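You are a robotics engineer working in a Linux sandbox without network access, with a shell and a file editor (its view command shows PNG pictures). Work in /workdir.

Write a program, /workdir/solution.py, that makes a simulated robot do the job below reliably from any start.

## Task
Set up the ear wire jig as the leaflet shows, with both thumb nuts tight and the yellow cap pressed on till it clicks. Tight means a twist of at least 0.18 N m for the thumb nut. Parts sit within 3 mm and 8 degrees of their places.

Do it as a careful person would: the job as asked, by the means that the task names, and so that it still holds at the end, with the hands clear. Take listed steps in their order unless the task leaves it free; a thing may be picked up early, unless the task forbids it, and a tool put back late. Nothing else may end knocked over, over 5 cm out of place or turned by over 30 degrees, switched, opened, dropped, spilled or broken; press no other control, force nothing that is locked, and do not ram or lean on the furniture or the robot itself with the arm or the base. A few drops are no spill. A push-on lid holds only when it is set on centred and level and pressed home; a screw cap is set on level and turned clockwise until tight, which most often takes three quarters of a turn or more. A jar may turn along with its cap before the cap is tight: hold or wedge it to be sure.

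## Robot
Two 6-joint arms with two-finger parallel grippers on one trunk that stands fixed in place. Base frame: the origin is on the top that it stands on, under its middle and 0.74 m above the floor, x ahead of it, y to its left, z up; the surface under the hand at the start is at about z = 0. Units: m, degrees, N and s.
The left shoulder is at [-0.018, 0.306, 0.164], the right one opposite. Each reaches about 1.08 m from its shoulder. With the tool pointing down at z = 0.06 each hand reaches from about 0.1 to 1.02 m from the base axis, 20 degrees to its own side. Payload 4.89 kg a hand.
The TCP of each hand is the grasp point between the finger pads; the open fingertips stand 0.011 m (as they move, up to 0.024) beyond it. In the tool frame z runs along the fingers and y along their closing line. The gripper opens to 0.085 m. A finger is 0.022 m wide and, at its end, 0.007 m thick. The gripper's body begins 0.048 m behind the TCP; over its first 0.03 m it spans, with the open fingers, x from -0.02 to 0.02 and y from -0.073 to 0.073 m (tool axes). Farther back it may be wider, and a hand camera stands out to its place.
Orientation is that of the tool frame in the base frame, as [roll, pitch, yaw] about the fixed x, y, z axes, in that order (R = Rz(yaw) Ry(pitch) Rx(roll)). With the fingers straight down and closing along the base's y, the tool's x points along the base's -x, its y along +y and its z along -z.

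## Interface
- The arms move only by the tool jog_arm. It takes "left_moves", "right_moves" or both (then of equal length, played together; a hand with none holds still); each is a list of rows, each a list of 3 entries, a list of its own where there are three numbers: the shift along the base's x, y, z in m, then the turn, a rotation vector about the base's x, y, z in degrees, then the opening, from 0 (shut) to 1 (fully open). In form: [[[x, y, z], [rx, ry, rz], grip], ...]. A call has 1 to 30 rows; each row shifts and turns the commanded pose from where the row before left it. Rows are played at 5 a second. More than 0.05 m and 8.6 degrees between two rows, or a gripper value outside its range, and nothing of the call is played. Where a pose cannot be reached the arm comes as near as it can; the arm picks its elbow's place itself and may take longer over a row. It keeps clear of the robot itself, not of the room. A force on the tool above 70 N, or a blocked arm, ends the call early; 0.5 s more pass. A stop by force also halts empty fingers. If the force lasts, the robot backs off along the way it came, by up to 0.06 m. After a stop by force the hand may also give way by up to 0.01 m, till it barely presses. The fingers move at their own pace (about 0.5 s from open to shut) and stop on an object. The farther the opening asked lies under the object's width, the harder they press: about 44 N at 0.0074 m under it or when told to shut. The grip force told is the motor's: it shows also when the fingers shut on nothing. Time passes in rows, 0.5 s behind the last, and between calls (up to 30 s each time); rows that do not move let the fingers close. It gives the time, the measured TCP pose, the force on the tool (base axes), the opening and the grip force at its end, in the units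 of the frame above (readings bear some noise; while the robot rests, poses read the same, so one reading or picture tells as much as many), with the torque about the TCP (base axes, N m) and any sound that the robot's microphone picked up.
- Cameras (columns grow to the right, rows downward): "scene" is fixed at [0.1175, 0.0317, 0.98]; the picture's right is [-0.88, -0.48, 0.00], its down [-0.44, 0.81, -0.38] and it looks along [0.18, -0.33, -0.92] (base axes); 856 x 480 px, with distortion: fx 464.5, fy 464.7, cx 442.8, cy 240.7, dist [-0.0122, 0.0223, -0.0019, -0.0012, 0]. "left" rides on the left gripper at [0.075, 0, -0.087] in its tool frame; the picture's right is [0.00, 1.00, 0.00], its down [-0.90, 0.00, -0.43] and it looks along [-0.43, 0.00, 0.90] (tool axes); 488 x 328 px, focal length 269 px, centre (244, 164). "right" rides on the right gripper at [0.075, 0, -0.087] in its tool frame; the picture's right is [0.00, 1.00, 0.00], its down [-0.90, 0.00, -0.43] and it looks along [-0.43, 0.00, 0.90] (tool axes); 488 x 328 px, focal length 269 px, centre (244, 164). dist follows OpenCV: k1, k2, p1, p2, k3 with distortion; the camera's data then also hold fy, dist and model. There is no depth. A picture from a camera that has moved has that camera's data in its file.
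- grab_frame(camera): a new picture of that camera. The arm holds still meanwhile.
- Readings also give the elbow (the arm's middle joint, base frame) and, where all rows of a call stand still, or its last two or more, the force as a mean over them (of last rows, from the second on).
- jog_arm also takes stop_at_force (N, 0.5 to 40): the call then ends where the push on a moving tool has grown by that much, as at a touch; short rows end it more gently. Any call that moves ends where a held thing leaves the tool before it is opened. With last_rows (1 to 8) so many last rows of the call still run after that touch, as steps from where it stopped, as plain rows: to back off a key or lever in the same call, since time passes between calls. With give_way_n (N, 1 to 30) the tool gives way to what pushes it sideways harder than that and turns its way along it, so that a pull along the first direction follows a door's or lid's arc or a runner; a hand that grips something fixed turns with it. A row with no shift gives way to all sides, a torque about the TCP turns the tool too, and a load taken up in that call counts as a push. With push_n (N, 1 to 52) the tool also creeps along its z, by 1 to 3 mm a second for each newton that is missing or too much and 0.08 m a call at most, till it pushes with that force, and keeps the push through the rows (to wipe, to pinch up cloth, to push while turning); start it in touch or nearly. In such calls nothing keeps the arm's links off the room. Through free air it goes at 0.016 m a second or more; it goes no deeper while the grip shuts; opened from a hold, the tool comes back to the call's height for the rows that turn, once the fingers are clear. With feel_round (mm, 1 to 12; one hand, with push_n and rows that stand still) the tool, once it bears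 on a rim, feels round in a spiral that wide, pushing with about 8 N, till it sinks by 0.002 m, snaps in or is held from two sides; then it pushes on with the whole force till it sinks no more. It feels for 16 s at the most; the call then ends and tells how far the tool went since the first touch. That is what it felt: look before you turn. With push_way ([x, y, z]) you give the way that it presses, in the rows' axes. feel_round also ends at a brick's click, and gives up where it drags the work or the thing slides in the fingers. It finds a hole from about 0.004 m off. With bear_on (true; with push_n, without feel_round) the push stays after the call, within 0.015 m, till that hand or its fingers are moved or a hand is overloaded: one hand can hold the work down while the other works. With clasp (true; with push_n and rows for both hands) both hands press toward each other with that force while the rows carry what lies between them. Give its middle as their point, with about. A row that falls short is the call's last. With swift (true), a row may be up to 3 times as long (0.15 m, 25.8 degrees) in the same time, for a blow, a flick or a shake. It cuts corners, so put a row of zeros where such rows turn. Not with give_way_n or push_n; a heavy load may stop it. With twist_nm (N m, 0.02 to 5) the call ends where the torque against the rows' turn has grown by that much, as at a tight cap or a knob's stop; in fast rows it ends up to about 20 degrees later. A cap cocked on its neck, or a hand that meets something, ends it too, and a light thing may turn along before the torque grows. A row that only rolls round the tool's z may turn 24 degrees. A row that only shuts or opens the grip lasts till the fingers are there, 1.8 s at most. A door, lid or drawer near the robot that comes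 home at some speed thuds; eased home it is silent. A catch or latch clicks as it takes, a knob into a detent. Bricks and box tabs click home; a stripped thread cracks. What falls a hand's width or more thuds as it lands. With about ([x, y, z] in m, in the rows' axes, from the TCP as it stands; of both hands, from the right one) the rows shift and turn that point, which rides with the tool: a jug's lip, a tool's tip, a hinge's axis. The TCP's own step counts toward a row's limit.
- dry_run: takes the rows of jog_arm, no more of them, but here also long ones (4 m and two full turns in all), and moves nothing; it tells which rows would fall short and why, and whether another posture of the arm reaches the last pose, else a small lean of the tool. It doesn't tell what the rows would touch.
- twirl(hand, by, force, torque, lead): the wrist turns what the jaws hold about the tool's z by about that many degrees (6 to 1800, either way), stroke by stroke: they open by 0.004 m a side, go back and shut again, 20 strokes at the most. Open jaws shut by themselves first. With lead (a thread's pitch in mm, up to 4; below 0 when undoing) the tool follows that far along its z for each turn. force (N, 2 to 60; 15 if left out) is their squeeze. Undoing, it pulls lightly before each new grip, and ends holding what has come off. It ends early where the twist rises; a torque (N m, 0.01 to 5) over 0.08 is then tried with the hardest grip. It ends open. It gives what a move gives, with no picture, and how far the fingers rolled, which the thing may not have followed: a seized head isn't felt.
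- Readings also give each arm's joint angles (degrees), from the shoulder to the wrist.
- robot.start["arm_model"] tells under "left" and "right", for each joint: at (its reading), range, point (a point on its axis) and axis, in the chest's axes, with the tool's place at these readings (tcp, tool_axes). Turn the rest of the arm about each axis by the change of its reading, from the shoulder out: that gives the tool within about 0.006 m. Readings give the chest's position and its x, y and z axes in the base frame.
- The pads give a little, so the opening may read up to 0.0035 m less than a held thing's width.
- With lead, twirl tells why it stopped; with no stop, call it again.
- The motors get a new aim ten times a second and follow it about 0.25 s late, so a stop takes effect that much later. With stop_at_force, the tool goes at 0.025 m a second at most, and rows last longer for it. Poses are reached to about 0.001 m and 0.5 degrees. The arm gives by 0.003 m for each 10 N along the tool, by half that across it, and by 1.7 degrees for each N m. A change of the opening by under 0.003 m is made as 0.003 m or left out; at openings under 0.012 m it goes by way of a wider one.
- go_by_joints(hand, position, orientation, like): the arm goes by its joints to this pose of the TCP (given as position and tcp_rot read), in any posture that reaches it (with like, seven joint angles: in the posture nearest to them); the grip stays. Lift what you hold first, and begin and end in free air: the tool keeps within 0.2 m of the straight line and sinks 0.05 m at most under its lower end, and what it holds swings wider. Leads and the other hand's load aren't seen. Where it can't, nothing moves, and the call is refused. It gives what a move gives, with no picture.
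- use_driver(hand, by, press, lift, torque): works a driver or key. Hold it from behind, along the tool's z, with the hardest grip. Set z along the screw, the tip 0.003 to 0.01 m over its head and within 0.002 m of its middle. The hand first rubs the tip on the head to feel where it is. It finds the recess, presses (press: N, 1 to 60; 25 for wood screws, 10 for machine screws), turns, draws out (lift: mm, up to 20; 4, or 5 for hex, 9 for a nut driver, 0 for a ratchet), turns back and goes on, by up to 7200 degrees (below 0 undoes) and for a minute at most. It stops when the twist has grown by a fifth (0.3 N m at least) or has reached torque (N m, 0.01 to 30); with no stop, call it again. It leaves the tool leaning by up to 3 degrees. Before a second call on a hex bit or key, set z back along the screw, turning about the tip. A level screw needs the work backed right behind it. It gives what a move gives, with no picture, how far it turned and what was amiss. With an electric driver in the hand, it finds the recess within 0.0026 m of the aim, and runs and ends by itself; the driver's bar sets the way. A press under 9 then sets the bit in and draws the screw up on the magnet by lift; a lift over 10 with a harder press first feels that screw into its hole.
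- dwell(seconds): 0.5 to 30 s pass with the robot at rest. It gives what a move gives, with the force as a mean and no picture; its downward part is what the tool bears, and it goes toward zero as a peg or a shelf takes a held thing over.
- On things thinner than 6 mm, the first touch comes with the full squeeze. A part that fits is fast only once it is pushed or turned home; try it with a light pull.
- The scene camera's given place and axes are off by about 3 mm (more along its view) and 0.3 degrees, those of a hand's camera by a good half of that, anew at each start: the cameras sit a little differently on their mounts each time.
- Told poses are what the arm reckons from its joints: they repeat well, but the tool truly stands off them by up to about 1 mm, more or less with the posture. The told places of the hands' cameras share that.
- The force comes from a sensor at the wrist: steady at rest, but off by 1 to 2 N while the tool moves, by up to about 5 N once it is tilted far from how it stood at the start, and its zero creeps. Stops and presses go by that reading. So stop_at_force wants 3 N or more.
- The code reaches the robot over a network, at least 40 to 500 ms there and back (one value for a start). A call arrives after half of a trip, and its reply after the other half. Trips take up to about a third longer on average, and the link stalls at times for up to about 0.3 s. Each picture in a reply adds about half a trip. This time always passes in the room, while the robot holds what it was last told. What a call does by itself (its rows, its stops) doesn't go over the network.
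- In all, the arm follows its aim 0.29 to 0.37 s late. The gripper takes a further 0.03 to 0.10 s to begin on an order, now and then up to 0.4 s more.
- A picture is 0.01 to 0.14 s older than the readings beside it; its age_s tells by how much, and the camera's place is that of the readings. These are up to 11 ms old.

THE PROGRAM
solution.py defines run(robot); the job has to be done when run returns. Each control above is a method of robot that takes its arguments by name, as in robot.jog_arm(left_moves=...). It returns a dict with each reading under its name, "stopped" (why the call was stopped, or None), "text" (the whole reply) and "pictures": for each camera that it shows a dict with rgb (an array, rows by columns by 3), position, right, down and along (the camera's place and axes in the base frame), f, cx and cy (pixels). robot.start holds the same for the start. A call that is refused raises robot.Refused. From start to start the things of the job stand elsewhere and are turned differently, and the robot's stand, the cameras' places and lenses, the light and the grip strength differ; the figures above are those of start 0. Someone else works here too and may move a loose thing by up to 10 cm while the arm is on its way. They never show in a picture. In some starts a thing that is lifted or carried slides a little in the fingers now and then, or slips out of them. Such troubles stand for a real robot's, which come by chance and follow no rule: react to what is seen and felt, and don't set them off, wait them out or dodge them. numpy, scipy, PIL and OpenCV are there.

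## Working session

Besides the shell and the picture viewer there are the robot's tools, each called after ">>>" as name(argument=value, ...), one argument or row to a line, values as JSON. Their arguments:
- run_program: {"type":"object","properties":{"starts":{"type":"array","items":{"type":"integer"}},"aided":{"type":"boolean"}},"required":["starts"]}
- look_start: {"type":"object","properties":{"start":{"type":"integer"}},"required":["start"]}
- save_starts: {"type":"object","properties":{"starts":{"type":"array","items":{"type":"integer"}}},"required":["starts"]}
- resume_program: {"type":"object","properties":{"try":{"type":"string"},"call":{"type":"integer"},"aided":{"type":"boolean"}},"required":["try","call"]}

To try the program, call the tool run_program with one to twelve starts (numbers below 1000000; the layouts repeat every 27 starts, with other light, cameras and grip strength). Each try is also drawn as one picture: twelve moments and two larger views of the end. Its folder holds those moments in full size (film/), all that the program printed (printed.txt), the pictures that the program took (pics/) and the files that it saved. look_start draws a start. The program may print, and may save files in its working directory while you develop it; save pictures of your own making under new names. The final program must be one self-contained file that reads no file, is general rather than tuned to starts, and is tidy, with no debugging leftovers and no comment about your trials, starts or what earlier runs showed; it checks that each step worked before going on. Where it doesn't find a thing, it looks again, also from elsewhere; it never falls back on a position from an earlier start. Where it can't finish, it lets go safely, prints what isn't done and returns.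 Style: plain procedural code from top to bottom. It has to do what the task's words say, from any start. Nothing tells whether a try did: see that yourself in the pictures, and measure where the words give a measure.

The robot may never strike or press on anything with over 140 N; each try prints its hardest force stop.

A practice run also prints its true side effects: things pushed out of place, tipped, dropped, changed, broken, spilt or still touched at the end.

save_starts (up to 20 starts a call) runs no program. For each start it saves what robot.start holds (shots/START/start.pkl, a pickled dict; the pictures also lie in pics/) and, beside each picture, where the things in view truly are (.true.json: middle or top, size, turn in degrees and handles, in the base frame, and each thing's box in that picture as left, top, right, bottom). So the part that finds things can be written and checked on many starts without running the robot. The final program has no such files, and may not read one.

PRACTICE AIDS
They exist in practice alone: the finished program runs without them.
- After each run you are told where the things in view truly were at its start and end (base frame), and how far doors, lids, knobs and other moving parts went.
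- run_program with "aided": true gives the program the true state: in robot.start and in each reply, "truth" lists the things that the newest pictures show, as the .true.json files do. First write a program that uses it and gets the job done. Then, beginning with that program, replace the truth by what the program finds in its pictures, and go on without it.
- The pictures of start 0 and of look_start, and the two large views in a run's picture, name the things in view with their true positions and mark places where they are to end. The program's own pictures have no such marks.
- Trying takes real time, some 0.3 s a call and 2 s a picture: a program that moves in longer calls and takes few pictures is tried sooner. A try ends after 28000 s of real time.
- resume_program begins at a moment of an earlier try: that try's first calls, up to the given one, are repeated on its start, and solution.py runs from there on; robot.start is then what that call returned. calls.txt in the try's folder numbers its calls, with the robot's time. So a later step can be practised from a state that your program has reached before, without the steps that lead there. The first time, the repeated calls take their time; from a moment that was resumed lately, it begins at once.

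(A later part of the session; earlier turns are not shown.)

```bash
cd /workdir && cat dev/src/a_* dev/src/b_* dev/src/c_*
```

```text
"""Sets up the ear wire jig with the right arm and its hand camera.

The program finds the jig's plate, surveys the bench, and then takes the leaflet's steps in their
order: find the part, plan a grasp that suits both its present place and its seat, carry it over,
feel it home, fasten it, and look whether it sits.  Poses are 4 x 4 matrices in the base frame.
Lengths are in metres, except in the drawings made with block() and drum(), which are in mm.
"""
import contextlib
import functools
import itertools
from collections import Counter

import cv2
import numpy as np
from scipy.sparse.csgraph import dijkstra
from scipy.spatial.transform import Rotation

# ---------------------------------------------------------------- poses and solids

MM = 0.001
UP = np.array([0.0, 0.0, 1.0])
inverse = np.linalg.inv


def length(v):
    return np.sqrt(np.einsum("...i,...i", v, v))


def unit(v):
    return v / np.maximum(length(v), 1e-12)[..., None]


def angle_between(a, b):
    return np.degrees(np.arccos(np.clip((unit(a) * unit(b)).sum(-1), -1, 1)))


def pose(x=0.0, y=0.0, z=0.0, roll=0.0, pitch=0.0, yaw=0.0):
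    T = np.eye(4)
    T[:3, :3] = Rotation.from_euler("xyz", [roll, pitch, yaw], degrees=True).as_matrix()
    T[:3, 3] = x, y, z
    return T


def shifted(T, shift):
    T = T.copy()
    T[..., :3, 3] += shift
    return T


def nudge(step):
    """The pose made of a shift and a rotation vector."""
    T = np.eye(4)
    T[:3, :3] = cv2.Rodrigues(np.asarray(step[3:], float))[0]
    T[:3, 3] = step[:3]
    return T


def apply(T, points):
    return np.asarray(points, float) @ T[:3, :3].T + T[:3, 3]


def turn_between(a, b):
    """The rotation vector, in degrees about the base axes, from pose a to pose b."""
    return Rotation.from_matrix(b[:3, :3] @ a[:3, :3].T).as_rotvec(degrees=True)


def block(x0, x1, y0, y1, z0, z1):
    """A solid is (pose of its middle, half sizes, whether it is round about its z)."""
    low, high = np.array([x0, y0, z0]) * MM, np.array([x1, y1, z1]) * MM
    return pose(*(low + high) / 2), (high - low) / 2, False


def drum(x, y, radius, z0, z1):
    return block(x - radius, x + radius, y - radius, y + radius, z0, z1)[:2] + (True,)


def placed(T, solids):
    return [(T @ middle, half, is_round) for middle, half, is_round in solids]


def distance(solid, points):
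    """Signed distance from points to a solid."""
    T, half, is_round = solid
    x, y, z = np.moveaxis(np.abs((points - T[:3, 3]) @ T[:3, :3]), -1, 0)
    over = np.array([np.hypot(x, y) - half[0], z - half[2]] if is_round
                    else [x - half[0], y - half[1], z - half[2]])
    return np.sqrt((np.maximum(over, 0) ** 2).sum(0)) + np.minimum(over.max(0), 0)


def first_hit(solids, eye, rays):
    """How many ray lengths from the eye each ray meets one of the solids (inf for none)."""
    nearest = np.full(rays.shape[:-1], np.inf)
    for T, half, is_round in solids:
        start = (eye - T[:3, 3]) @ T[:3, :3]
        way = np.moveaxis(rays @ T[:3, :3], -1, 0) + 1e-12
        enter, leave = 0.0, np.inf
        for i in (2,) if is_round else (0, 1, 2):
            middle, spread = -start[i] / way[i], half[i] / np.abs(way[i])
            enter, leave = np.maximum(enter, middle - spread), np.minimum(leave, middle + spread)
        if is_round:
            square = way[0] ** 2 + way[1] ** 2
            middle = -(start[0] * way[0] + start[1] * way[1]) / square
            spread = np.sqrt(np.maximum(middle ** 2 - (start[:2] @ start[:2] - half[0] ** 2) / square, 0))
            enter, leave = np.maximum(enter, middle - spread), np.minimum(leave, middle + spread)
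        nearest = np.where((enter < leave) & (enter < nearest), enter, nearest)
    return nearest


# ---------------------------------------------------------------- drawings

# The jig's frame lies on the bench under the plate's middle: x to the far side, y to the left.
PLATE_TOP = 0.020
PLATE = block(-69, 69, -110, 110, 0, 20)
RACK = block(-59, 51, -312.5, -177.5, 0, 20)
HOLES = {row + str(i + 1): (x, 34 - 34 * i) for row, x in (("A", 8), ("B", -26)) for i in range(4)}
POSTS = [drum(21, 82, 3, 20, 43), drum(-47, 82, 3, 20, 43), drum(47, 34, 5, 20, 40),
         drum(56.8, -45, 3, 20, 27), drum(37.2, -45, 3, 20, 27)]
LUGS = [block(-21, 3, -132, 132, 0, 2.5), drum(-9, 122, 5, 0, 6), drum(-9, -122, 5, 0, 6),
        block(-81, 73, -256, -234, 0, 2.5), drum(-70, -245, 5, 0, 6), drum(62, -245, 5, 0, 6)]
BENCH = block(-390, 420, -410, 1400, -100, 0)
CLUTTER = block(-2000, 2000, -2000, 2000, -100, 36)
WALLS = [block(-2000, 2000, -900, -425, -800, 2000), block(450, 900, -900, 2000, -800, 2000),
         block(-2000, -208, -500, -197, 253, 291), block(-2000, -225, -500, -405, 253, 2000)]

# The leaflet's frame lies in the middle of its foot, x up its face and z out of it.
LEAFLET_LEAN = 61.5
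LEAFLET = block(0, 300, -211, 211, -8, 0)
LEAFLET_ROOM = block(-4, 305, -215, 215, -12, 2)
LEAFLET_STAND = block(70, 195, -215, 215, 0, 120)

# Each part stands on z = 0 of its own frame.  Its first solid has the part's colour.  Bores are
# (x, y, radius, z of the mouth); holds, the places to grip it by, are (x, z, yaw, width, height, cost).
PIN = drum(0, 0, 3.9, 0, 13.5)
KINDS = {
    "wire guide": dict(
        colour="blue", round=False, repeat=180, pinned=False, entry=23, proud=0,
        solids=[block(-50, 50, -12, 12, 0, 12)],
        bores=[(x, 0, 3.6, z) for x in (-34, 34) for z in (0, 12)],
        holds=[(x, 6, 0, 24, 12, x / 50) for x in (0, 18, 36)]),
    "thumb nut": dict(
        colour="gold", round=True, repeat=15, pinned=False, entry=11, proud=6,
        solids=[drum(0, 0, 12.6, 4.4, 15), drum(0, 0, 7, 0, 4.4)],
        bores=[(0, 0, 3.3, 0), (0, 0, 3.3, 15)], holds=[(0, 9.5, 0, 25.5, 11, 0)]),
    "bending lever": dict(
        colour="red", round=False, repeat=360, pinned=False, entry=20, proud=0,
        solids=[block(104.5, 164, -7.5, 7.5, 0, 15.5), block(10, 104.5, -6, 6, 0, 12),
                drum(0, 0, 12, 0, 12), drum(45, 0, 3, 12, 26)],
        bores=[(0, 0, 5.4, 0), (0, 0, 5.4, 12)],
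        holds=[(x, 6, 0, 12, 12, abs(x - 60) / 40) for x in (32, 45, 60, 74, 88)] + [(45, 19, 90, 6, 14, 2)]),
    "pivot cap": dict(
        colour="gold", round=True, repeat=15, pinned=False, entry=8, proud=2,
        solids=[drum(0, 0, 10.6, 1, 11.8), drum(0, 0, 9.3, 11.8, 14.2), drum(0, 0, 9.7, 0, 1)],
        bores=[(0, 0, 5, 0)], holds=[(0, 6.2, 0, 22, 12, 0)]),
    "nylon roller": dict(
        colour="white", round=True, repeat=15, pinned=False, entry=14, proud=0,
        solids=[drum(0, 0, 9.9, 0, 14)],
        bores=[(0, 0, 3.4, 0), (0, 0, 3.4, 14)], holds=[(0, 7, 0, 20, 14, 0)]),
    "small former": dict(
        colour="red", round=True, repeat=15, pinned=True, entry=14, proud=0,
        solids=[drum(0, 0, 10.8, 13.5, 33.3), PIN], bores=[], holds=[(0, 24, 0, 22, 19, 0)]),
    "large former": dict(
        colour="gold", round=True, repeat=15, pinned=True, entry=14, proud=0,
        solids=[drum(0, 0, 16.7, 13.5, 33.5), PIN], bores=[], holds=[(0, 24, 0, 34, 19, 0)]),
    "stop peg": dict(
        colour="black", round=True, repeat=15, pinned=True, entry=14, proud=0,
        solids=[drum(0, 0, 6.3, 13.5, 32.8), PIN], bores=[], holds=[(0, 24, 0, 13, 19, 0)]),
}

# What the leaflet shows, in its order: each part and its seat in the jig's frame.
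STEPS = [
    ("wire guide", pose(-0.013, 0.082, 0.020)),
    ("thumb nut", pose(0.021, 0.082, 0.032)),
    ("thumb nut", pose(-0.047, 0.082, 0.032)),
    ("bending lever", pose(0.047, 0.034, 0.020, yaw=-90)),
    ("pivot cap", pose(0.047, 0.034, 0.032)),
    ("nylon roller", pose(0.047, -0.011, 0.032)),
] + [(kind, pose(*np.array(HOLES[hole]) * MM, 0.006)) for kind, hole in (
    ("small former", "A2"), ("large former", "B3"),
    ("stop peg", "B1"), ("stop peg", "A4"), ("stop peg", "B4"))]


# ---------------------------------------------------------------- the robot's shape

SHOULDER = np.array([0.06, -0.42, 0.164])
UPPER_ARM, FOREARM, SIDESTEP, WRIST, HAND = 0.425, 0.392, 0.134, 0.1, 0.242
JOINTS_LOW = np.radians([-165, -90, 10, -60, 22, -168])
JOINTS_HIGH = np.radians([165, 107, 168, 265, 158, 168])
JOINT_WEIGHTS = np.array([0.45, 0.35, 0.35, 0.2, 0.2, 0.08])
DOWN = pose(pitch=180)
FULLY_OPEN = 0.085
CAMERA_AT = np.array([0.075, 0, -0.087])
PEDESTAL = [drum(60, -420, 78, 0, 30), drum(60, -420, 70, 0, 70), drum(60, -420, 63, 0, 228)]
TRUNK = [drum(0, 0, 45, 0, 70), block(-100, 74, -30, 30, 60, 108), drum(-10, 0, 35, 100, 900),
         drum(60, 420, 78, 0, 228), block(-150, 125, 215, 480, 100, 650)]


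def joints_for(T):
    """The right arm's six joint angles for tool poses."""
    x, z = T[..., :3, 0], T[..., :3, 2]
    wrist = T[..., :3, 3] - HAND * z - SHOULDER
    radius = np.maximum(length(wrist[..., :2]), SIDESTEP)
    pan = np.arctan2(wrist[..., 1], wrist[..., 0]) - np.arcsin(SIDESTEP / radius)
    ahead = np.stack([np.cos(pan), np.sin(pan), 0 * pan], -1)
    side = np.cross(UP, ahead)
    link = unit(np.cross(z, side))
    out, high = ((wrist - WRIST * link) * ahead).sum(-1), (wrist - WRIST * link)[..., 2]
    bend = (out ** 2 + high ** 2 - UPPER_ARM ** 2 - FOREARM ** 2) / (2 * UPPER_ARM * FOREARM)
    elbow = np.arccos(np.clip(bend, -1, 1))
    lift = np.arctan2(out, high) - np.arctan2(FOREARM * np.sin(elbow), UPPER_ARM + FOREARM * np.cos(elbow))
    return np.stack([pan, lift, elbow, lift + elbow + np.arctan2(link[..., 2], (link * ahead).sum(-1)),
                     np.radians(angle_between(z, side)),
                     np.arctan2((x * np.cross(link, z)).sum(-1), -(x * link).sum(-1))], -1)


def arm_at(q):
    """The tool poses and the links, as (one end, other end, radius), at rows of joint angles."""
    pan, lift, elbow, bend, lean, roll = np.moveaxis(q, -1, 0)[..., None]
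    ahead = np.concatenate([np.cos(pan), np.sin(pan), 0 * pan], -1)
    side = np.cross(UP, ahead)
    upper, fore, link = (np.sin(a) * ahead + np.cos(a) * UP
                         for a in (lift, lift + elbow, lift + elbow - bend + np.pi / 2))
    z = np.sin(lean) * np.cross(side, link) + np.cos(lean) * side
    x = np.sin(roll) * np.cross(link, z) - np.cos(roll) * link
    knee = SHOULDER + UPPER_ARM * upper
    first = knee + FOREARM * fore
    second = first + SIDESTEP * side
    third = second + WRIST * link
    T = np.tile(np.eye(4), q.shape[:-1] + (1, 1))
    T[..., :3, :] = np.stack([x, np.cross(z, x), z, third + HAND * z], -1)
    return T, [(SHOULDER + 0 * side, SHOULDER + 0.158 * side, 0.06),
               (SHOULDER + 0.138 * side, knee + 0.138 * side, 0.05),
               (knee + 0.02 * side, knee + 0.15 * side, 0.06),
               (knee, first, 0.042),
               (first - 0.018 * side, second, 0.044),
               (second - 0.018 * link, third, 0.043),
               (third - 0.02 * z, third + 0.1 * z, 0.042),
               (first - 0.08 * fore, first + 0.004 * fore, 0.061),
               (SHOULDER + 0.138 * side, SHOULDER + 0.138 * side + 0.1 * upper, 0.076)]


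def fingertip(opening):
    """How far the fingertips stand beyond the TCP."""
    return np.sqrt(0.0575 ** 2 - (opening / 2 - 0.0057) ** 2) - 0.033


def hand_balls(opening):
    """Balls (x, y, z, radius) in the tool frame that outline the gripper and its camera."""
    pad, tip = opening / 2 / MM, fingertip(opening) / MM
    half = [(x, pad + y, tip - back, 0) for x in (-11, -5.5, 0, 5.5, 11) for y in (0, 7.5)
            for back in (0, 5, 10, 16, 23, 30, 37)] + [(x, pad + 3.7, tip, 0) for x in (-11, 0, 11)]
    for share in np.linspace(0, 1, 7):
        half += [(x * (7 + 6 * share), pad + 12 + 19 * share, tip - 6 - 40 * share, 0) for x in (-1, 0, 1)]
    for share in np.linspace(0, 1, 4):
        half += [(0, pad + 25 + share * (31 - 0.75 * pad), tip - 51 - 43 * share, 10)]
        half += [(x, pad + 7 + share * (6 - pad), (tip - 45) * (1 - share) - 77 * share, 8) for x in (-12, 12)]
    half += [(0, 10, -65, 17), (0, 27, -86, 18), (-41, 6, -97, 17), (-41, 6, -111, 17)]
    half += [(27 * np.cos(a), 27 * np.sin(a), -115, 13) for a in np.radians([18, 54, 90, 126, 162])]
    middle = [(83, 0, -101, 21), (55, 0, -118, 10)]
    return np.vstack([half, np.array(half) * [1, -1, 1, 1], middle]) * MM


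def rim_points(solids):
    """Points round the upper and lower rims of solids."""
    points = []
    for middle, half, is_round in solids:
        if is_round:
            rim = [(np.cos(a), np.sin(a)) for a in np.radians(range(0, 360, 30))]
        else:
            rim = [(x, y) for x in np.linspace(-1, 1, 12) for y in (-1, 0, 1)]
        points += list(apply(middle, [(x, y, z) * half for x, y in rim for z in (-1, 1)]))
    return np.array(points)


def part_balls(kind, T):
    """A part's outline, as balls without size."""
    return np.pad(rim_points(placed(T, KINDS[kind]["solids"])), ((0, 0), (0, 1)))


def gap_to_solids(points, radii, solids, enough=0.03):
    """For each row of balls, the least gap to the solids; gaps beyond enough are not told apart."""
    gap = np.full(len(points), enough)
    centres = points.mean(1)
    spans = (length(points - centres[:, None]) + radii).max(1)
    for solid in solids:
        rows = np.flatnonzero(distance(solid, centres) - spans < enough)
        top = solid[0][2, 3] + np.abs(solid[0][2, :3]) @ solid[1]
        low = np.flatnonzero((points[rows, :, 2] - radii < top + enough).any(0))
        if len(low):
            gap[rows] = np.minimum(gap[rows], (distance(solid, points[rows][:, low]) - radii[low]).min(1))
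    return gap


def carried(T, balls):
    """The middles of balls that ride on the tool, for rows of tool poses."""
    return balls[:, :3] @ T[:, :3, :3].transpose(0, 2, 1) + T[:, None, :3, 3]


def arm_gap(s, q, opening):
    """For rows of joint angles, the room that is left beyond the arm's safety margins."""
    T, links = arm_at(q)
    hand = hand_balls(opening)
    hand = hand[(hand[:, 3] > 0.009) | (hand[:, 2] > hand[:, 2].max() - MM)]
    shares = np.linspace(0, 1, 9)[:, None]
    points = np.concatenate([a[:, None] + shares * (b - a)[:, None] for a, b, _ in links], 1)
    radii = np.repeat([radius for _, _, radius in links], len(shares))
    room = gap_to_solids(points, radii, s["room"] + s["leaflet"] + s["fixtures"] + solids_of(s["seated"]), 0.045) - 0.012
    bench = (points[..., 2] - radii).min(1) - 0.036
    wrist = slice(4 * len(shares), 7 * len(shares))
    points = np.concatenate([points[:, wrist], carried(T, hand)], 1)
    radii = np.r_[radii[wrist], hand[:, 3]]
    own = [gap_to_solids(points, radii, PEDESTAL, 0.055) - 0.022,
           gap_to_solids(points[:, :-len(hand)], radii[:-len(hand)], TRUNK, 0.045) - 0.012]
    for (a, b, _), radius in zip(links, (0.089, 0.084)):
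        offsets, span = points - a[:, None], (b - a)[:, None]
        along = np.clip(np.einsum("...i,...i", offsets, span) / length(span) ** 2, 0, 1)
        own.append((length(offsets - along[..., None] * span) - radii).min(1) - radius)
    # The robot keeps clear of itself in any case, so a want of room there counts for less.
    own = np.min(own, axis=0)
    barred = [length((q - other) * JOINT_WEIGHTS) / 3 - 0.015 for other in s["barred"]]
    return np.min([room, bench, np.maximum(own, own / 4)] + barred, axis=0)


def without(things, but):
    return [thing for thing in things if not any(thing is other for other in but)]


def solids_of(things):
    return [solid for thing in things for solid in thing["solids"]]


def obstacles(s, but=()):
    """All solids that the hand has to keep clear of, leaving out the things in but."""
    things = without(s["loose"] + s["strangers"] + s["seated"], but)
    return PEDESTAL + TRUNK + s["room"] + s["leaflet"] + s["fixtures"] + solids_of(things)


def clearance(s, T, opening, solids, held=None):
    """For rows of tool poses, the hand's gap to the solids and the arm's spare room."""
    q = joints_for(T)
    balls = hand_balls(opening)
    if held:
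        balls = np.vstack([balls, part_balls(held["kind"], held["pose"])])
    off_axis = length((T[:, :3, 3] - HAND * T[:, :3, 2] - SHOULDER)[:, :2])
    arm = np.minimum(off_axis - 0.165, 0.1 * np.minimum(q - JOINTS_LOW, JOINTS_HIGH - q).min(1))
    hand = np.zeros(len(T))
    if (rows := arm > -0.02).any():
        arm[rows] = np.minimum(arm[rows], arm_gap(s, q[rows], opening))
    if (rows := arm > -0.02).any():
        hand[rows] = gap_to_solids(carried(T[rows], balls), balls[:, 3], solids)
    return hand, arm
```

```bash
cd /workdir && cat dev/src/d_* dev/src/e_* dev/src/f_*
```

```text
# ---------------------------------------------------------------- moving the arm


class Trouble(Exception):
    """Something did not go as meant; the step is then tried anew."""


class NoWay(Trouble):
    """No clear way was found for the arm, which has not moved."""


def note(s, reply):
    s["tool"] = pose(*reply["right_position"], *reply["right_tcp_rot"])
    s["width"], s["force"] = reply["right_opening"], np.array(reply["right_force"])
    s["clicked"] |= "snap" in reply["text"] or "click" in reply["text"]
    return reply


def rows_through(poses, opening):
    return [[(b[:3, 3] - a[:3, 3]).tolist(), turn_between(a, b).tolist(), float(min(opening / FULLY_OPEN, 1))]
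            for a, b in zip(poses, poses[1:])]


def straight(a, b, pace=0.02):
    """The poses after a on the straight way to b, one for each row."""
    shift, turn = b[:3, 3] - a[:3, 3], turn_between(a, b)
    count = int(max(length(shift) / pace, length(turn) / 8)) + 1
    poses = []
    for share in np.arange(1, count + 1) / count:
        poses.append(shifted(a, share * shift))
        poses[-1][:3, :3] = Rotation.from_rotvec(share * turn, degrees=True).as_matrix() @ a[:3, :3]
    return poses


def play(s, poses, **options):
    """Take the tool through the poses, one row each, and keep track of the commanded pose.

    If a link of the arm touches anything, the arm goes back a little, and that posture is barred.
    """
    for first in range(0, len(poses), 30):
        chain = [s["aim"], *poses[first:first + 30]]
        reply = note(s, s["robot"].jog_arm(right_moves=rows_through(chain, s["opening"]), **options))
        s["aim"] = s["tool"] if reply["stopped"] else chain[-1]
        if "leant on" in reply["text"]:
            s["barred"].append(joints_for(s["tool"]))
            got_to = length(np.array(chain)[:, :3, 3] - s["tool"][:3, 3]).argmin()
            back = [s["aim"]] + straight(s["aim"], chain[max(0, got_to - 3)])
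            note(s, s["robot"].jog_arm(right_moves=rows_through(back, s["opening"])))
            raise Trouble("the arm touched something")
        if reply["stopped"]:
            break
    return reply


def move(s, poses, **options):
    """A move through free air, which has to arrive."""
    stopped = play(s, poses, **options)["stopped"]
    miss, turn = s["tool"][:3, 3] - s["aim"][:3, 3], turn_between(s["aim"], s["tool"])
    if stopped or length(miss) > 0.006 or length(turn) > 3:
        s["aim"] = s["tool"]
        raise Trouble(stopped or "the arm fell short")
    # The commanded pose is not told, so its estimate is drawn toward each reading.
    s["aim"] = shifted(s["aim"], miss * (0.3 if length(miss) < 0.0012 else 0.8))
    s["aim"][:3, :3] = Rotation.from_rotvec(0.3 * turn, degrees=True).as_matrix() @ s["aim"][:3, :3]


def set_opening(s, opening):
    s["opening"] = opening
    play(s, [s["aim"]])


def joint_way(a, b, pace=0.02):
    """The tool poses, about pace apart, as the joints go evenly from a to b."""
    return arm_at(np.linspace(a, b, int(length((b - a) * JOINT_WEIGHTS) / pace) + 2))[0]


def route(s, start, goal, opening, held):
    """Joint angles to go through from start to goal, clear of all that is known; None if none are found."""
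    solids = obstacles(s) + [CLUTTER]

    def gaps(poses):
        hand, arm = clearance(s, poses, opening, solids, held)
        return np.minimum(hand, arm + 0.005)

    ends = np.array([start, goal])
    end_joints, end_gaps = joints_for(ends), gaps(ends)
    outward = unit((ends[:, :3, 3] - SHOULDER) * [1, 1, 0])
    posts = [shifted(ends, up * UP + out * outward) for up in (0, 0.03, 0.08, 0.2) for out in (0, 0.08, -0.08)]
    posts = np.vstack(posts[1:] + [[pose(0.35, -0.42, z) @ DOWN for z in (0.12, 0.35)]])
    nodes = [np.r_[pan, q[1:5], roll] for q in joints_for(posts)
             for pan, roll in np.linspace(*end_joints[:, [0, 5]], 3).tolist() + [q[[0, 5]]]]
    nodes = np.unique(np.round(nodes, 4), axis=0)
    nodes = np.vstack([end_joints, nodes[gaps(arm_at(nodes)[0]) > 0.015]])
    costs = length((nodes[:, None] - nodes) * JOINT_WEIGHTS) + 0.03
    free = set()
    for _ in range(150):
        total, before = dijkstra(costs, indices=1, return_predecessors=True)
        if total[0] > 100:
            break
        way = [0]
        while way[-1] != 1:
            way.append(before[way[-1]])
        for i, j in set(zip(way, way[1:])) - free:
            poses = joint_way(nodes[i], nodes[j], 0.015)
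            away = length(poses[:, None, :3, 3] - ends[:, :3, 3])
            if (gaps(poses) < np.minimum(0.015, (end_gaps - 0.001 + 0.1 * away).min(1))).any():
                costs[i, j] = costs[j, i] = 1000
                break
            free.add((i, j))
        else:
            return nodes[way]
    return None


def paced(corners, pace):
    """Row poses along a route, easing in and out."""
    fine = np.vstack([joint_way(a, b, 0.002) for a, b in zip(corners, corners[1:])])
    turns = Rotation.from_matrix(fine[1:, :3, :3] @ fine[:-1, :3, :3].transpose(0, 2, 1)).magnitude()
    rows = np.r_[0, np.maximum(length(np.diff(fine[:, :3, 3], axis=0)) / pace, np.degrees(turns) / 7).cumsum()]
    steps = np.r_[0.4, np.ones(int(rows[-1]) + 1), 0.4, 0.1]
    marks = np.searchsorted(rows, steps.cumsum()[:-1] / steps.sum() * rows[-1])
    return list(fine[marks]) + [fine[-1]]


def clear_way(s, goal, beyond=()):
    """Row poses that lead to goal, if the robot says that it can follow them and go on beyond; else None."""
    corners = route(s, s["aim"], goal, max(s["opening"], s["width"]), s["held"])
    if corners is None:
        return None
    poses = paced(corners, 0.025 if s["held"] else 0.04)
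    some = [poses[i] for i in np.unique(np.linspace(0, len(poses) - 1, 30 - len(beyond)).round().astype(int))]
    try:
        text = s["robot"].dry_run(right_moves=rows_through([s["aim"], *some, *beyond], s["opening"]))["text"]
    except s["robot"].Refused:
        return None
    return None if "would fall short" in text else poses


def travel(s, goal, beyond=()):
    """Go to goal if there is a clear way; tell whether there was."""
    poses = clear_way(s, goal, beyond)
    if poses:
        move(s, poses)
    return bool(poses)


# ---------------------------------------------------------------- the hand camera


def pixels(view, points):
    """Where points lie in a view, in array coordinates."""
    local = (points - view["eye"][:3, 3]) @ view["eye"][:3, :3]
    return view["f"] * local[..., :2] / np.maximum(local[..., 2:], 0.01) + view["centre"]


def rays_through(view, at):
    flat = (np.asarray(at, float) - view["centre"]) / view["f"]
    return flat @ view["eye"][:3, :2].T + view["eye"][:3, 2]


def on_level(view, at, height):
    """The points at a height that are seen at these pixels."""
    rays = rays_through(view, at)
    return view["eye"][:3, 3] + rays * (height - view["eye"][2, 3]) / np.minimum(rays[..., 2:], -1e-6)


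def sample(image, at, mode=cv2.INTER_NEAREST):
    """An image's values at rows of pixels; zero outside of it."""
    return cv2.remap(image, np.float32(at), None, mode)


def arm_solids(T):
    """The arm's links as round solids, a little larger than they are."""
    solids = []
    for a, b, radius in arm_at(joints_for(T))[1][:6]:
        middle = pose(*(a + b) / 2)
        middle[:3, :3] = np.linalg.svd([b - a])[2][::-1].T
        solids.append((middle, np.array([radius, radius, length(b - a) / 2 + radius]) + 0.008, True))
    return solids


def told_pose(picture):
    T = pose(*picture["position"])
    T[:3, :3] = Rotation.from_matrix(np.c_[picture["right"], picture["down"], picture["along"]]).as_matrix()
    return T


def make_view(s, picture):
    """A picture with its camera's pose and a mask of where the hand is not in the way."""
    told = told_pose(picture)
    view = dict(told=told, eye=told @ s["mount"], f=picture["f"], tool=told @ inverse(s["camera"]),
                centre=np.array([picture["cx"], picture["cy"]]) - 0.5,
                image=cv2.GaussianBlur(np.float32(picture["rgb"]), (0, 0), 0.6),
                open=np.ones(picture["rgb"].shape[:2], np.uint8),
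                screens=arm_solids(s["tool"]) + PEDESTAL + TRUNK)
    balls = hand_balls(s["width"])
    rim = np.vstack([np.eye(3), -np.eye(3)])
    for side, (near, far) in itertools.product((-1, 1), ((-0.026, 1), (-0.08, -0.005))):
        some = balls[(side * balls[:, 1] >= 0) & (balls[:, 2] > near) & (balls[:, 2] < far)]
        at = pixels(view, apply(s["tool"], (some[:, None, :3] + some[:, None, 3:] * rim).reshape(-1, 3)))
        cv2.fillConvexPoly(view["open"], cv2.convexHull(np.int32(np.round(at))), 0)
    return view


def snap(s):
    return make_view(s, s["robot"].grab_frame(camera="right")["pictures"]["right"])


def look_at(s, point, away, lean=0, side=None, yaw=None, unlike=()):
    """Take a picture of a point from about that far away, and lean degrees off straight above.

    Where it can, the camera stands on the given side of the point (a bearing in degrees), with the
    tool at the given yaw, and sees the point from another direction than the views in unlike did.
    """
    stands = [(0, 0)] + list(itertools.product((15, 28, 40), range(0, 360, 30)))
    leans, sides, yaws, aways = np.array([(*stand, turn, away * more) for stand in stands
                                          for turn in range(0, 360, 30) for more in (1, 1.3)]).T
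    bearing = np.radians(sides)
    tipped = Rotation.from_rotvec(leans[:, None] * np.c_[-np.sin(bearing), np.cos(bearing), 0 * bearing], degrees=True)
    toward = tipped.apply(UP)
    T = np.tile(np.eye(4), (len(leans), 1, 1))
    T[:, :3, :3] = (tipped * Rotation.from_euler("yz", np.c_[0 * yaws + 199, yaws], degrees=True)).as_matrix()
    T[:, :3, 3] = point + aways[:, None] * toward - T[:, :3, :3] @ CAMERA_AT
    cost = length((joints_for(T) - joints_for(s["aim"])) * JOINT_WEIGHTS)
    cost += np.abs(leans - lean) / 25 + 3 * (aways / away - 1)
    for wanted, offered in ((side, sides), (yaw, yaws)):
        if wanted is not None:
            cost += np.abs((offered - wanted + 180) % 360 - 180) / 30
    for view in unlike:
        cost += np.maximum(0, 1 - angle_between(toward, view["eye"][:3, 3] - point) / 35) * 4
    screens = PEDESTAL + TRUNK + s["room"][1:] + s["leaflet"]
    for spot in apply(pose(*point), [(0, 0, 0), (0.02, 0, 0), (-0.02, 0, 0), (0, 0.02, 0), (0, -0.02, 0)]):
        cost += first_hit(screens, spot, toward) < aways
    for some in np.array_split(np.argsort(cost), 15):
        hand, arm = clearance(s, T[some], max(s["opening"], s["width"]), obstacles(s) + [CLUTTER], s["held"])
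        for i in some[(hand > 0.02) & (arm > 0.008)][:8]:
            if first_hit(arm_solids(T[i]), point, toward[i:i + 1])[0] > aways[i] and travel(s, T[i]):
                return snap(s)
    raise NoWay("there is no way to get a look")


def outline(solids, bores, eye, spacing=0.002):
    """Points and tangents along the edges of solids and of their bores that are seen from the eye."""
    points, tangents = [], []

    def line(a, b):
        count = int(length(b - a) / spacing) + 1
        points.append(a + (b - a) * (np.arange(count)[:, None] + 0.5) / count)
        tangents.append(np.tile(unit(b - a), (count, 1)))

    def ring(T, radius, z):
        a = np.linspace(0, 2 * np.pi, max(12, int(2 * np.pi * radius / spacing)), endpoint=False)
        points.append(apply(T, np.c_[radius * np.cos(a), radius * np.sin(a), z + 0 * a]))
        tangents.append(np.c_[-np.sin(a), np.cos(a), 0 * a] @ T[:3, :3].T)

    for T, half, is_round in solids:
        if is_round:
            x, y, _ = (eye - T[:3, 3]) @ T[:3, :3]
            for sign in (-1, 1):
                ring(T, half[0], sign * half[2])
                if np.hypot(x, y) > half[0]:
                    a = np.arctan2(y, x) + sign * np.arccos(half[0] / np.hypot(x, y))
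                    line(*apply(T, [(np.cos(a), np.sin(a), z) * half for z in (-1, 1)]))
        else:
            for axis, u, v in itertools.product(range(3), (-1, 1), (-1, 1)):
                line(*apply(T, np.roll([[-1, u, v], [1, u, v]], axis, 1) * half))
    for x, y, radius, z in bores:
        ring(shifted(np.eye(4), [x * MM, y * MM, 0]), radius * MM, z * MM)
    points, tangents = np.vstack(points), np.vstack(tangents)
    rays = unit(points - eye)
    aside = 0.003 * unit(np.cross(rays, tangents))
    depths = first_hit(solids, eye, np.array([rays, rays + aside, rays - aside]))
    joint = sum(distance(solid, points) < 0.002 for solid in solids) > 1
    seen = (depths[0] > length(points - eye) - 0.0005) & (np.abs((rays * tangents).sum(1)) < 0.96)
    seen &= ~joint | np.isinf(depths[1:]).any(0)
    return points[seen], tangents[seen]


def nearest_edges(view, points, tangents, reach):
    """For outline points: the picture's normals, how far along them an edge lies, and its strength."""
    at = pixels(view, points)
    normals = unit(pixels(view, points + 1e-4 * tangents) - at) @ [[0, -1], [1, 0]]
    steps = np.arange(-reach - 1, reach + 1.1, 0.5)
    profile = sample(view["image"], at[:, None] + steps[:, None] * normals[:, None], cv2.INTER_CUBIC)
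    slope = length(profile[:, 2:] - profile[:, :-2])
    before, here, after = slope[:, :-2], slope[:, 1:-1], slope[:, 2:]
    peaks = here * (here > before) * (here >= after) * np.exp(-0.85 * (steps[2:-2] / reach) ** 2)
    best = np.arange(len(at)), peaks.argmax(1)
    bend = np.minimum(before[best] - 2 * here[best] + after[best], -1e-6)
    return normals, steps[2:-2][best[1]] + 0.25 * (before[best] - after[best]) / bend, peaks[best]


def in_sight(view, points, screens=(), margin=4):
    """Which points are in the picture, with neither the robot nor one of the screens before them."""
    around = margin * np.array([(0, 0), (1, 0), (-1, 0), (0, 1), (0, -1)])
    eye = view["eye"][:3, 3]
    clear = first_hit(view["screens"] + list(screens), eye, unit(points - eye)) > length(points - eye) - 0.001
    return clear & sample(view["open"], pixels(view, points)[:, None] + around).all(1)


def sighting(view, edges, T, reach, screens):
    """Compare an outline with a view.

    For the points with an edge nearby: how they move across it as the shape and the camera shift
    and turn, how far off it they are, and their normals.  Last, how many points are in sight.
    """
    axes, eye = view["eye"][:3, :3], view["eye"][:3, 3]
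    points, tangents = edges(apply(inverse(T), eye))
    points, tangents = apply(T, points), tangents @ T[:3, :3].T
    seen = in_sight(view, points, screens, reach + 1.5)
    normals, misses, strength = nearest_edges(view, points, tangents, reach)
    local = (points - eye) @ axes
    slope = np.c_[normals, -(normals * local[:, :2]).sum(1) / local[:, 2]] * view["f"] / local[:, 2:]
    push = slope @ axes.T
    slopes = np.c_[push, np.cross(points - T[:3, 3], push), -slope, -np.cross(local, slope)]
    used = seen & (strength > 4)
    return slopes[used], misses[used], normals[used], seen.sum()


def solve(slopes, misses, guess, reach):
    """Least squares for unknowns of about unit size, with ever less weight on outliers."""
    for scale in np.geomspace(reach, 0.3 * reach, 4):
        weighted = slopes.T / (1 + ((misses - slopes @ guess) / scale) ** 2)
        guess = np.linalg.solve(weighted @ slopes + np.eye(len(guess)), weighted @ misses)
    return guess


def fit(views, edges, T, spread, reaches, screens=(), mount_spread=np.zeros(6)):
    """Move a shape, and perhaps the camera on its mount, till its outline lies on the pictures' edges.

    edges(eye) gives the outline in the shape's frame.  The spreads tell how far off each of three
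    shifts and three turns may be.  Returns the pose, the mount's change, and the share of the
    outline that has an edge under it.
    """
    spreads = np.r_[spread, mount_spread]
    change, found, mount = np.zeros(12), T, np.eye(4)
    for reach in reaches:
        sightings = [sighting(dict(view, eye=view["eye"] @ mount), edges, found, reach, screens) for view in views]
        if not any(len(misses) for _, misses, _, _ in sightings):
            return found, mount, 0.0
        slopes = np.vstack([each[0] for each in sightings]) * spreads
        misses = np.concatenate([each[1] for each in sightings]) + slopes @ change
        before, change = change, solve(slopes, misses, change, reach)
        step, mount = nudge((change * spreads)[:6]), nudge((change * spreads)[6:])
        found = shifted(T, step[:3, 3])
        found[:3, :3] = step[:3, :3] @ T[:3, :3]
    on_edge = 0
    for slopes, misses, normals, _ in sightings:
        # Each view may be off by a pixel of its own, as the arm's poses are.
        misses = misses - slopes * spreads @ (change - before)
        shift = solve(normals, misses, np.zeros(2), reaches[-1])
        on_edge += (np.abs(misses - normals @ shift / max(1, length(shift))) < 0.6).sum()
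    return found, mount, on_edge / sum(each[3] for each in sightings)


# ---------------------------------------------------------------- finding the jig and its leaflet

LEVEL = np.array([0.01, 0.01, 0, 0, 0, 0.1])


def plate_edges(eye):
    """The rim of the plate's top and the rims of its holes."""
    points, tangents = outline([PLATE], [(x, y, 4.2, 20) for x, y in HOLES.values()], eye, 0.006)
    top = points[:, 2] > PLATE_TOP - 1e-6
    return points[top], tangents[top]


def match_plate(view):
    """The jig's pose that suits a view best, and how well: the plate's rim and holes seen from above."""
    grain, half = 0.002, 70
    x, y = np.mgrid[-0.02:0.8:grain, -1.1:0.3:grain]
    at = pixels(view, np.dstack([x, y, 0 * x + PLATE_TOP]))
    above = np.log(sample(view["image"], at, cv2.INTER_LINEAR) + 10)
    shown = cv2.erode(sample(view["open"], at), np.ones((11, 11)))
    rims = np.minimum(length(np.dstack([cv2.Sobel(above, -1, 1, 0), cv2.Sobel(above, -1, 0, 1)])), 0.6) * shown
    pits = np.minimum(cv2.morphologyEx(above.mean(2), cv2.MORPH_BLACKHAT, np.ones((7, 7))), 0.6) * shown
    x, y = np.mgrid[-half:half + 1, -half:half + 1] * grain
    best = 0, np.eye(4)
    for yaw in range(-30, 31, 2):
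        spots = apply(pose(yaw=-yaw), np.dstack([x, y, 0 * x]))[..., :2]
        beyond = (np.abs(spots) - PLATE[1][:2]).max(2)
        off_hole = np.min([length(spots - np.array(hole) * MM) for hole in HOLES.values()], 0)
        score = 0
        for image, on, off in ((rims, np.abs(beyond) < 0.002, np.abs(beyond + 0.006) < 0.002),
                               (pits, off_hole < 0.004, np.abs(off_hole - 0.008) < 0.002)):
            score = score + cv2.filter2D(image, -1, np.float32(on / on.sum() - off / off.sum()))
        row, column = np.unravel_index(score.argmax(), score.shape)
        if score.max() > best[0]:
            best = score.max(), pose(row * grain - 0.02, column * grain - 1.1, yaw=yaw)
    return fit([view], plate_edges, best[1], LEVEL + [0, 0, 0.003, 0, 0, 0], (3, 2, 1.5))[::2]


def set_jig(s, T):
    s["jig"] = T
    s["room"] = placed(T, [BENCH] + WALLS)
    s["fixtures"] = placed(T, [PLATE, RACK] + POSTS + LUGS)


def clear_the_stage(s):
    """Lift both hands, and put the left one aside."""
    now = s["robot"].dwell(seconds=0.5)
    left = pose(*now["left_position"], *now["left_tcp_rot"])
    high = pose(0.42, left[1, 3], 0.42) @ DOWN
    way = [left] + straight(left, high, 0.04) + straight(high, pose(0.42, 0.5, 0.42) @ DOWN, 0.045)
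    for first in range(0, len(way) - 1, 30):
        if s["robot"].jog_arm(left_moves=rows_through(way[first:first + 31], FULLY_OPEN))["stopped"]:
            raise Trouble("the left arm could not be put aside")
    move(s, straight(s["aim"], shifted(s["aim"], max(0, 0.42 - s["aim"][2, 3]) * UP), 0.03))


def find_jig(s):
    """Look for the plate from high up, from one place after another."""
    for x, y in ((0.33, -0.42), (0.3, -0.25), (0.3, -0.55), (0.3, -0.05)):
        if travel(s, pose(x, y, 0.4, pitch=12) @ DOWN):
            T, support = match_plate(snap(s))
            if support > 0.55:
                return set_jig(s, shifted(T, -T[2, 3] * UP))
    raise Trouble("the jig's plate was not found")


def calibrate(s):
    """Find how the camera sits on its mount, from views of the plate with the hand turned all ways."""
    middle = apply(s["jig"], [0, 0, PLATE_TOP])
    views = [look_at(s, middle, away, lean, yaw=yaw) for away, lean, yaw in
             ((0.24, 15, -150), (0.2, 15, -80), (0.27, 0, -10), (0.2, 15, 50), (0.24, 15, 120))]
    T, mount, support = fit(views, plate_edges, s["jig"], LEVEL + [0, 0, 0.0002, 0, 0, 0], (8, 6, 4, 3, 2, 1.5, 1.5),
                            placed(s["jig"], POSTS), [0.003] * 3 + [0.006] * 3)
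    if support < 0.5:
        raise Trouble("the plate does not look like the jig's")
    s["mount"] = s["mount"] @ mount
    set_jig(s, T)
    return [dict(view, eye=view["told"] @ s["mount"]) for view in views]


def leaflet_edges(eye):
    points, tangents = outline([LEAFLET], [], eye, 0.02)
    return points[points[:, 2] > -1e-6], tangents[points[:, 2] > -1e-6]


def find_leaflet(s):
    """Find where the leaflet leans, by its being whiter than what is round it."""
    view = look_at(s, apply(s["jig"], [0.22, 0, 0.07]), 0.42, 40, side=180, yaw=0)
    white = np.log(cv2.morphologyEx(view["image"][..., 2], cv2.MORPH_CLOSE, np.ones((5, 5))) + 10)
    points, tangents = leaflet_edges(UP)
    inward = np.cross(UP, tangents)
    inward *= np.sign(((LEAFLET[0][:3, 3] - points) * inward).sum(1))[:, None]
    shifts = apply(s["jig"], np.mgrid[0.1:0.3:0.005, -0.18:0.18:0.007, 0:1].reshape(3, -1).T)
    best = -np.inf, None
    for yaw in range(-30, 31, 2):
        T = pose(pitch=-LEAFLET_LEAN, yaw=yaw)
        at = [pixels(view, shifts[:, None] + apply(T, points + side * inward)) for side in (0.009, -0.009)]
        step = np.clip(sample(white, at[0]) - sample(white, at[1]), -0.15, 0.15)
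        scores = (step * sample(view["open"], at[0]) * sample(view["open"], at[1])).sum(1)
        if scores.max() > best[0]:
            best = scores.max(), shifted(T, shifts[scores.argmax()])
    T = fit([view], leaflet_edges, best[1], LEVEL / 2, (4, 3, 2))[0]
    s["leaflet"] = placed(T, [LEAFLET_ROOM]) + placed(T @ pose(pitch=LEAFLET_LEAN), [LEAFLET_STAND])
    return view
```

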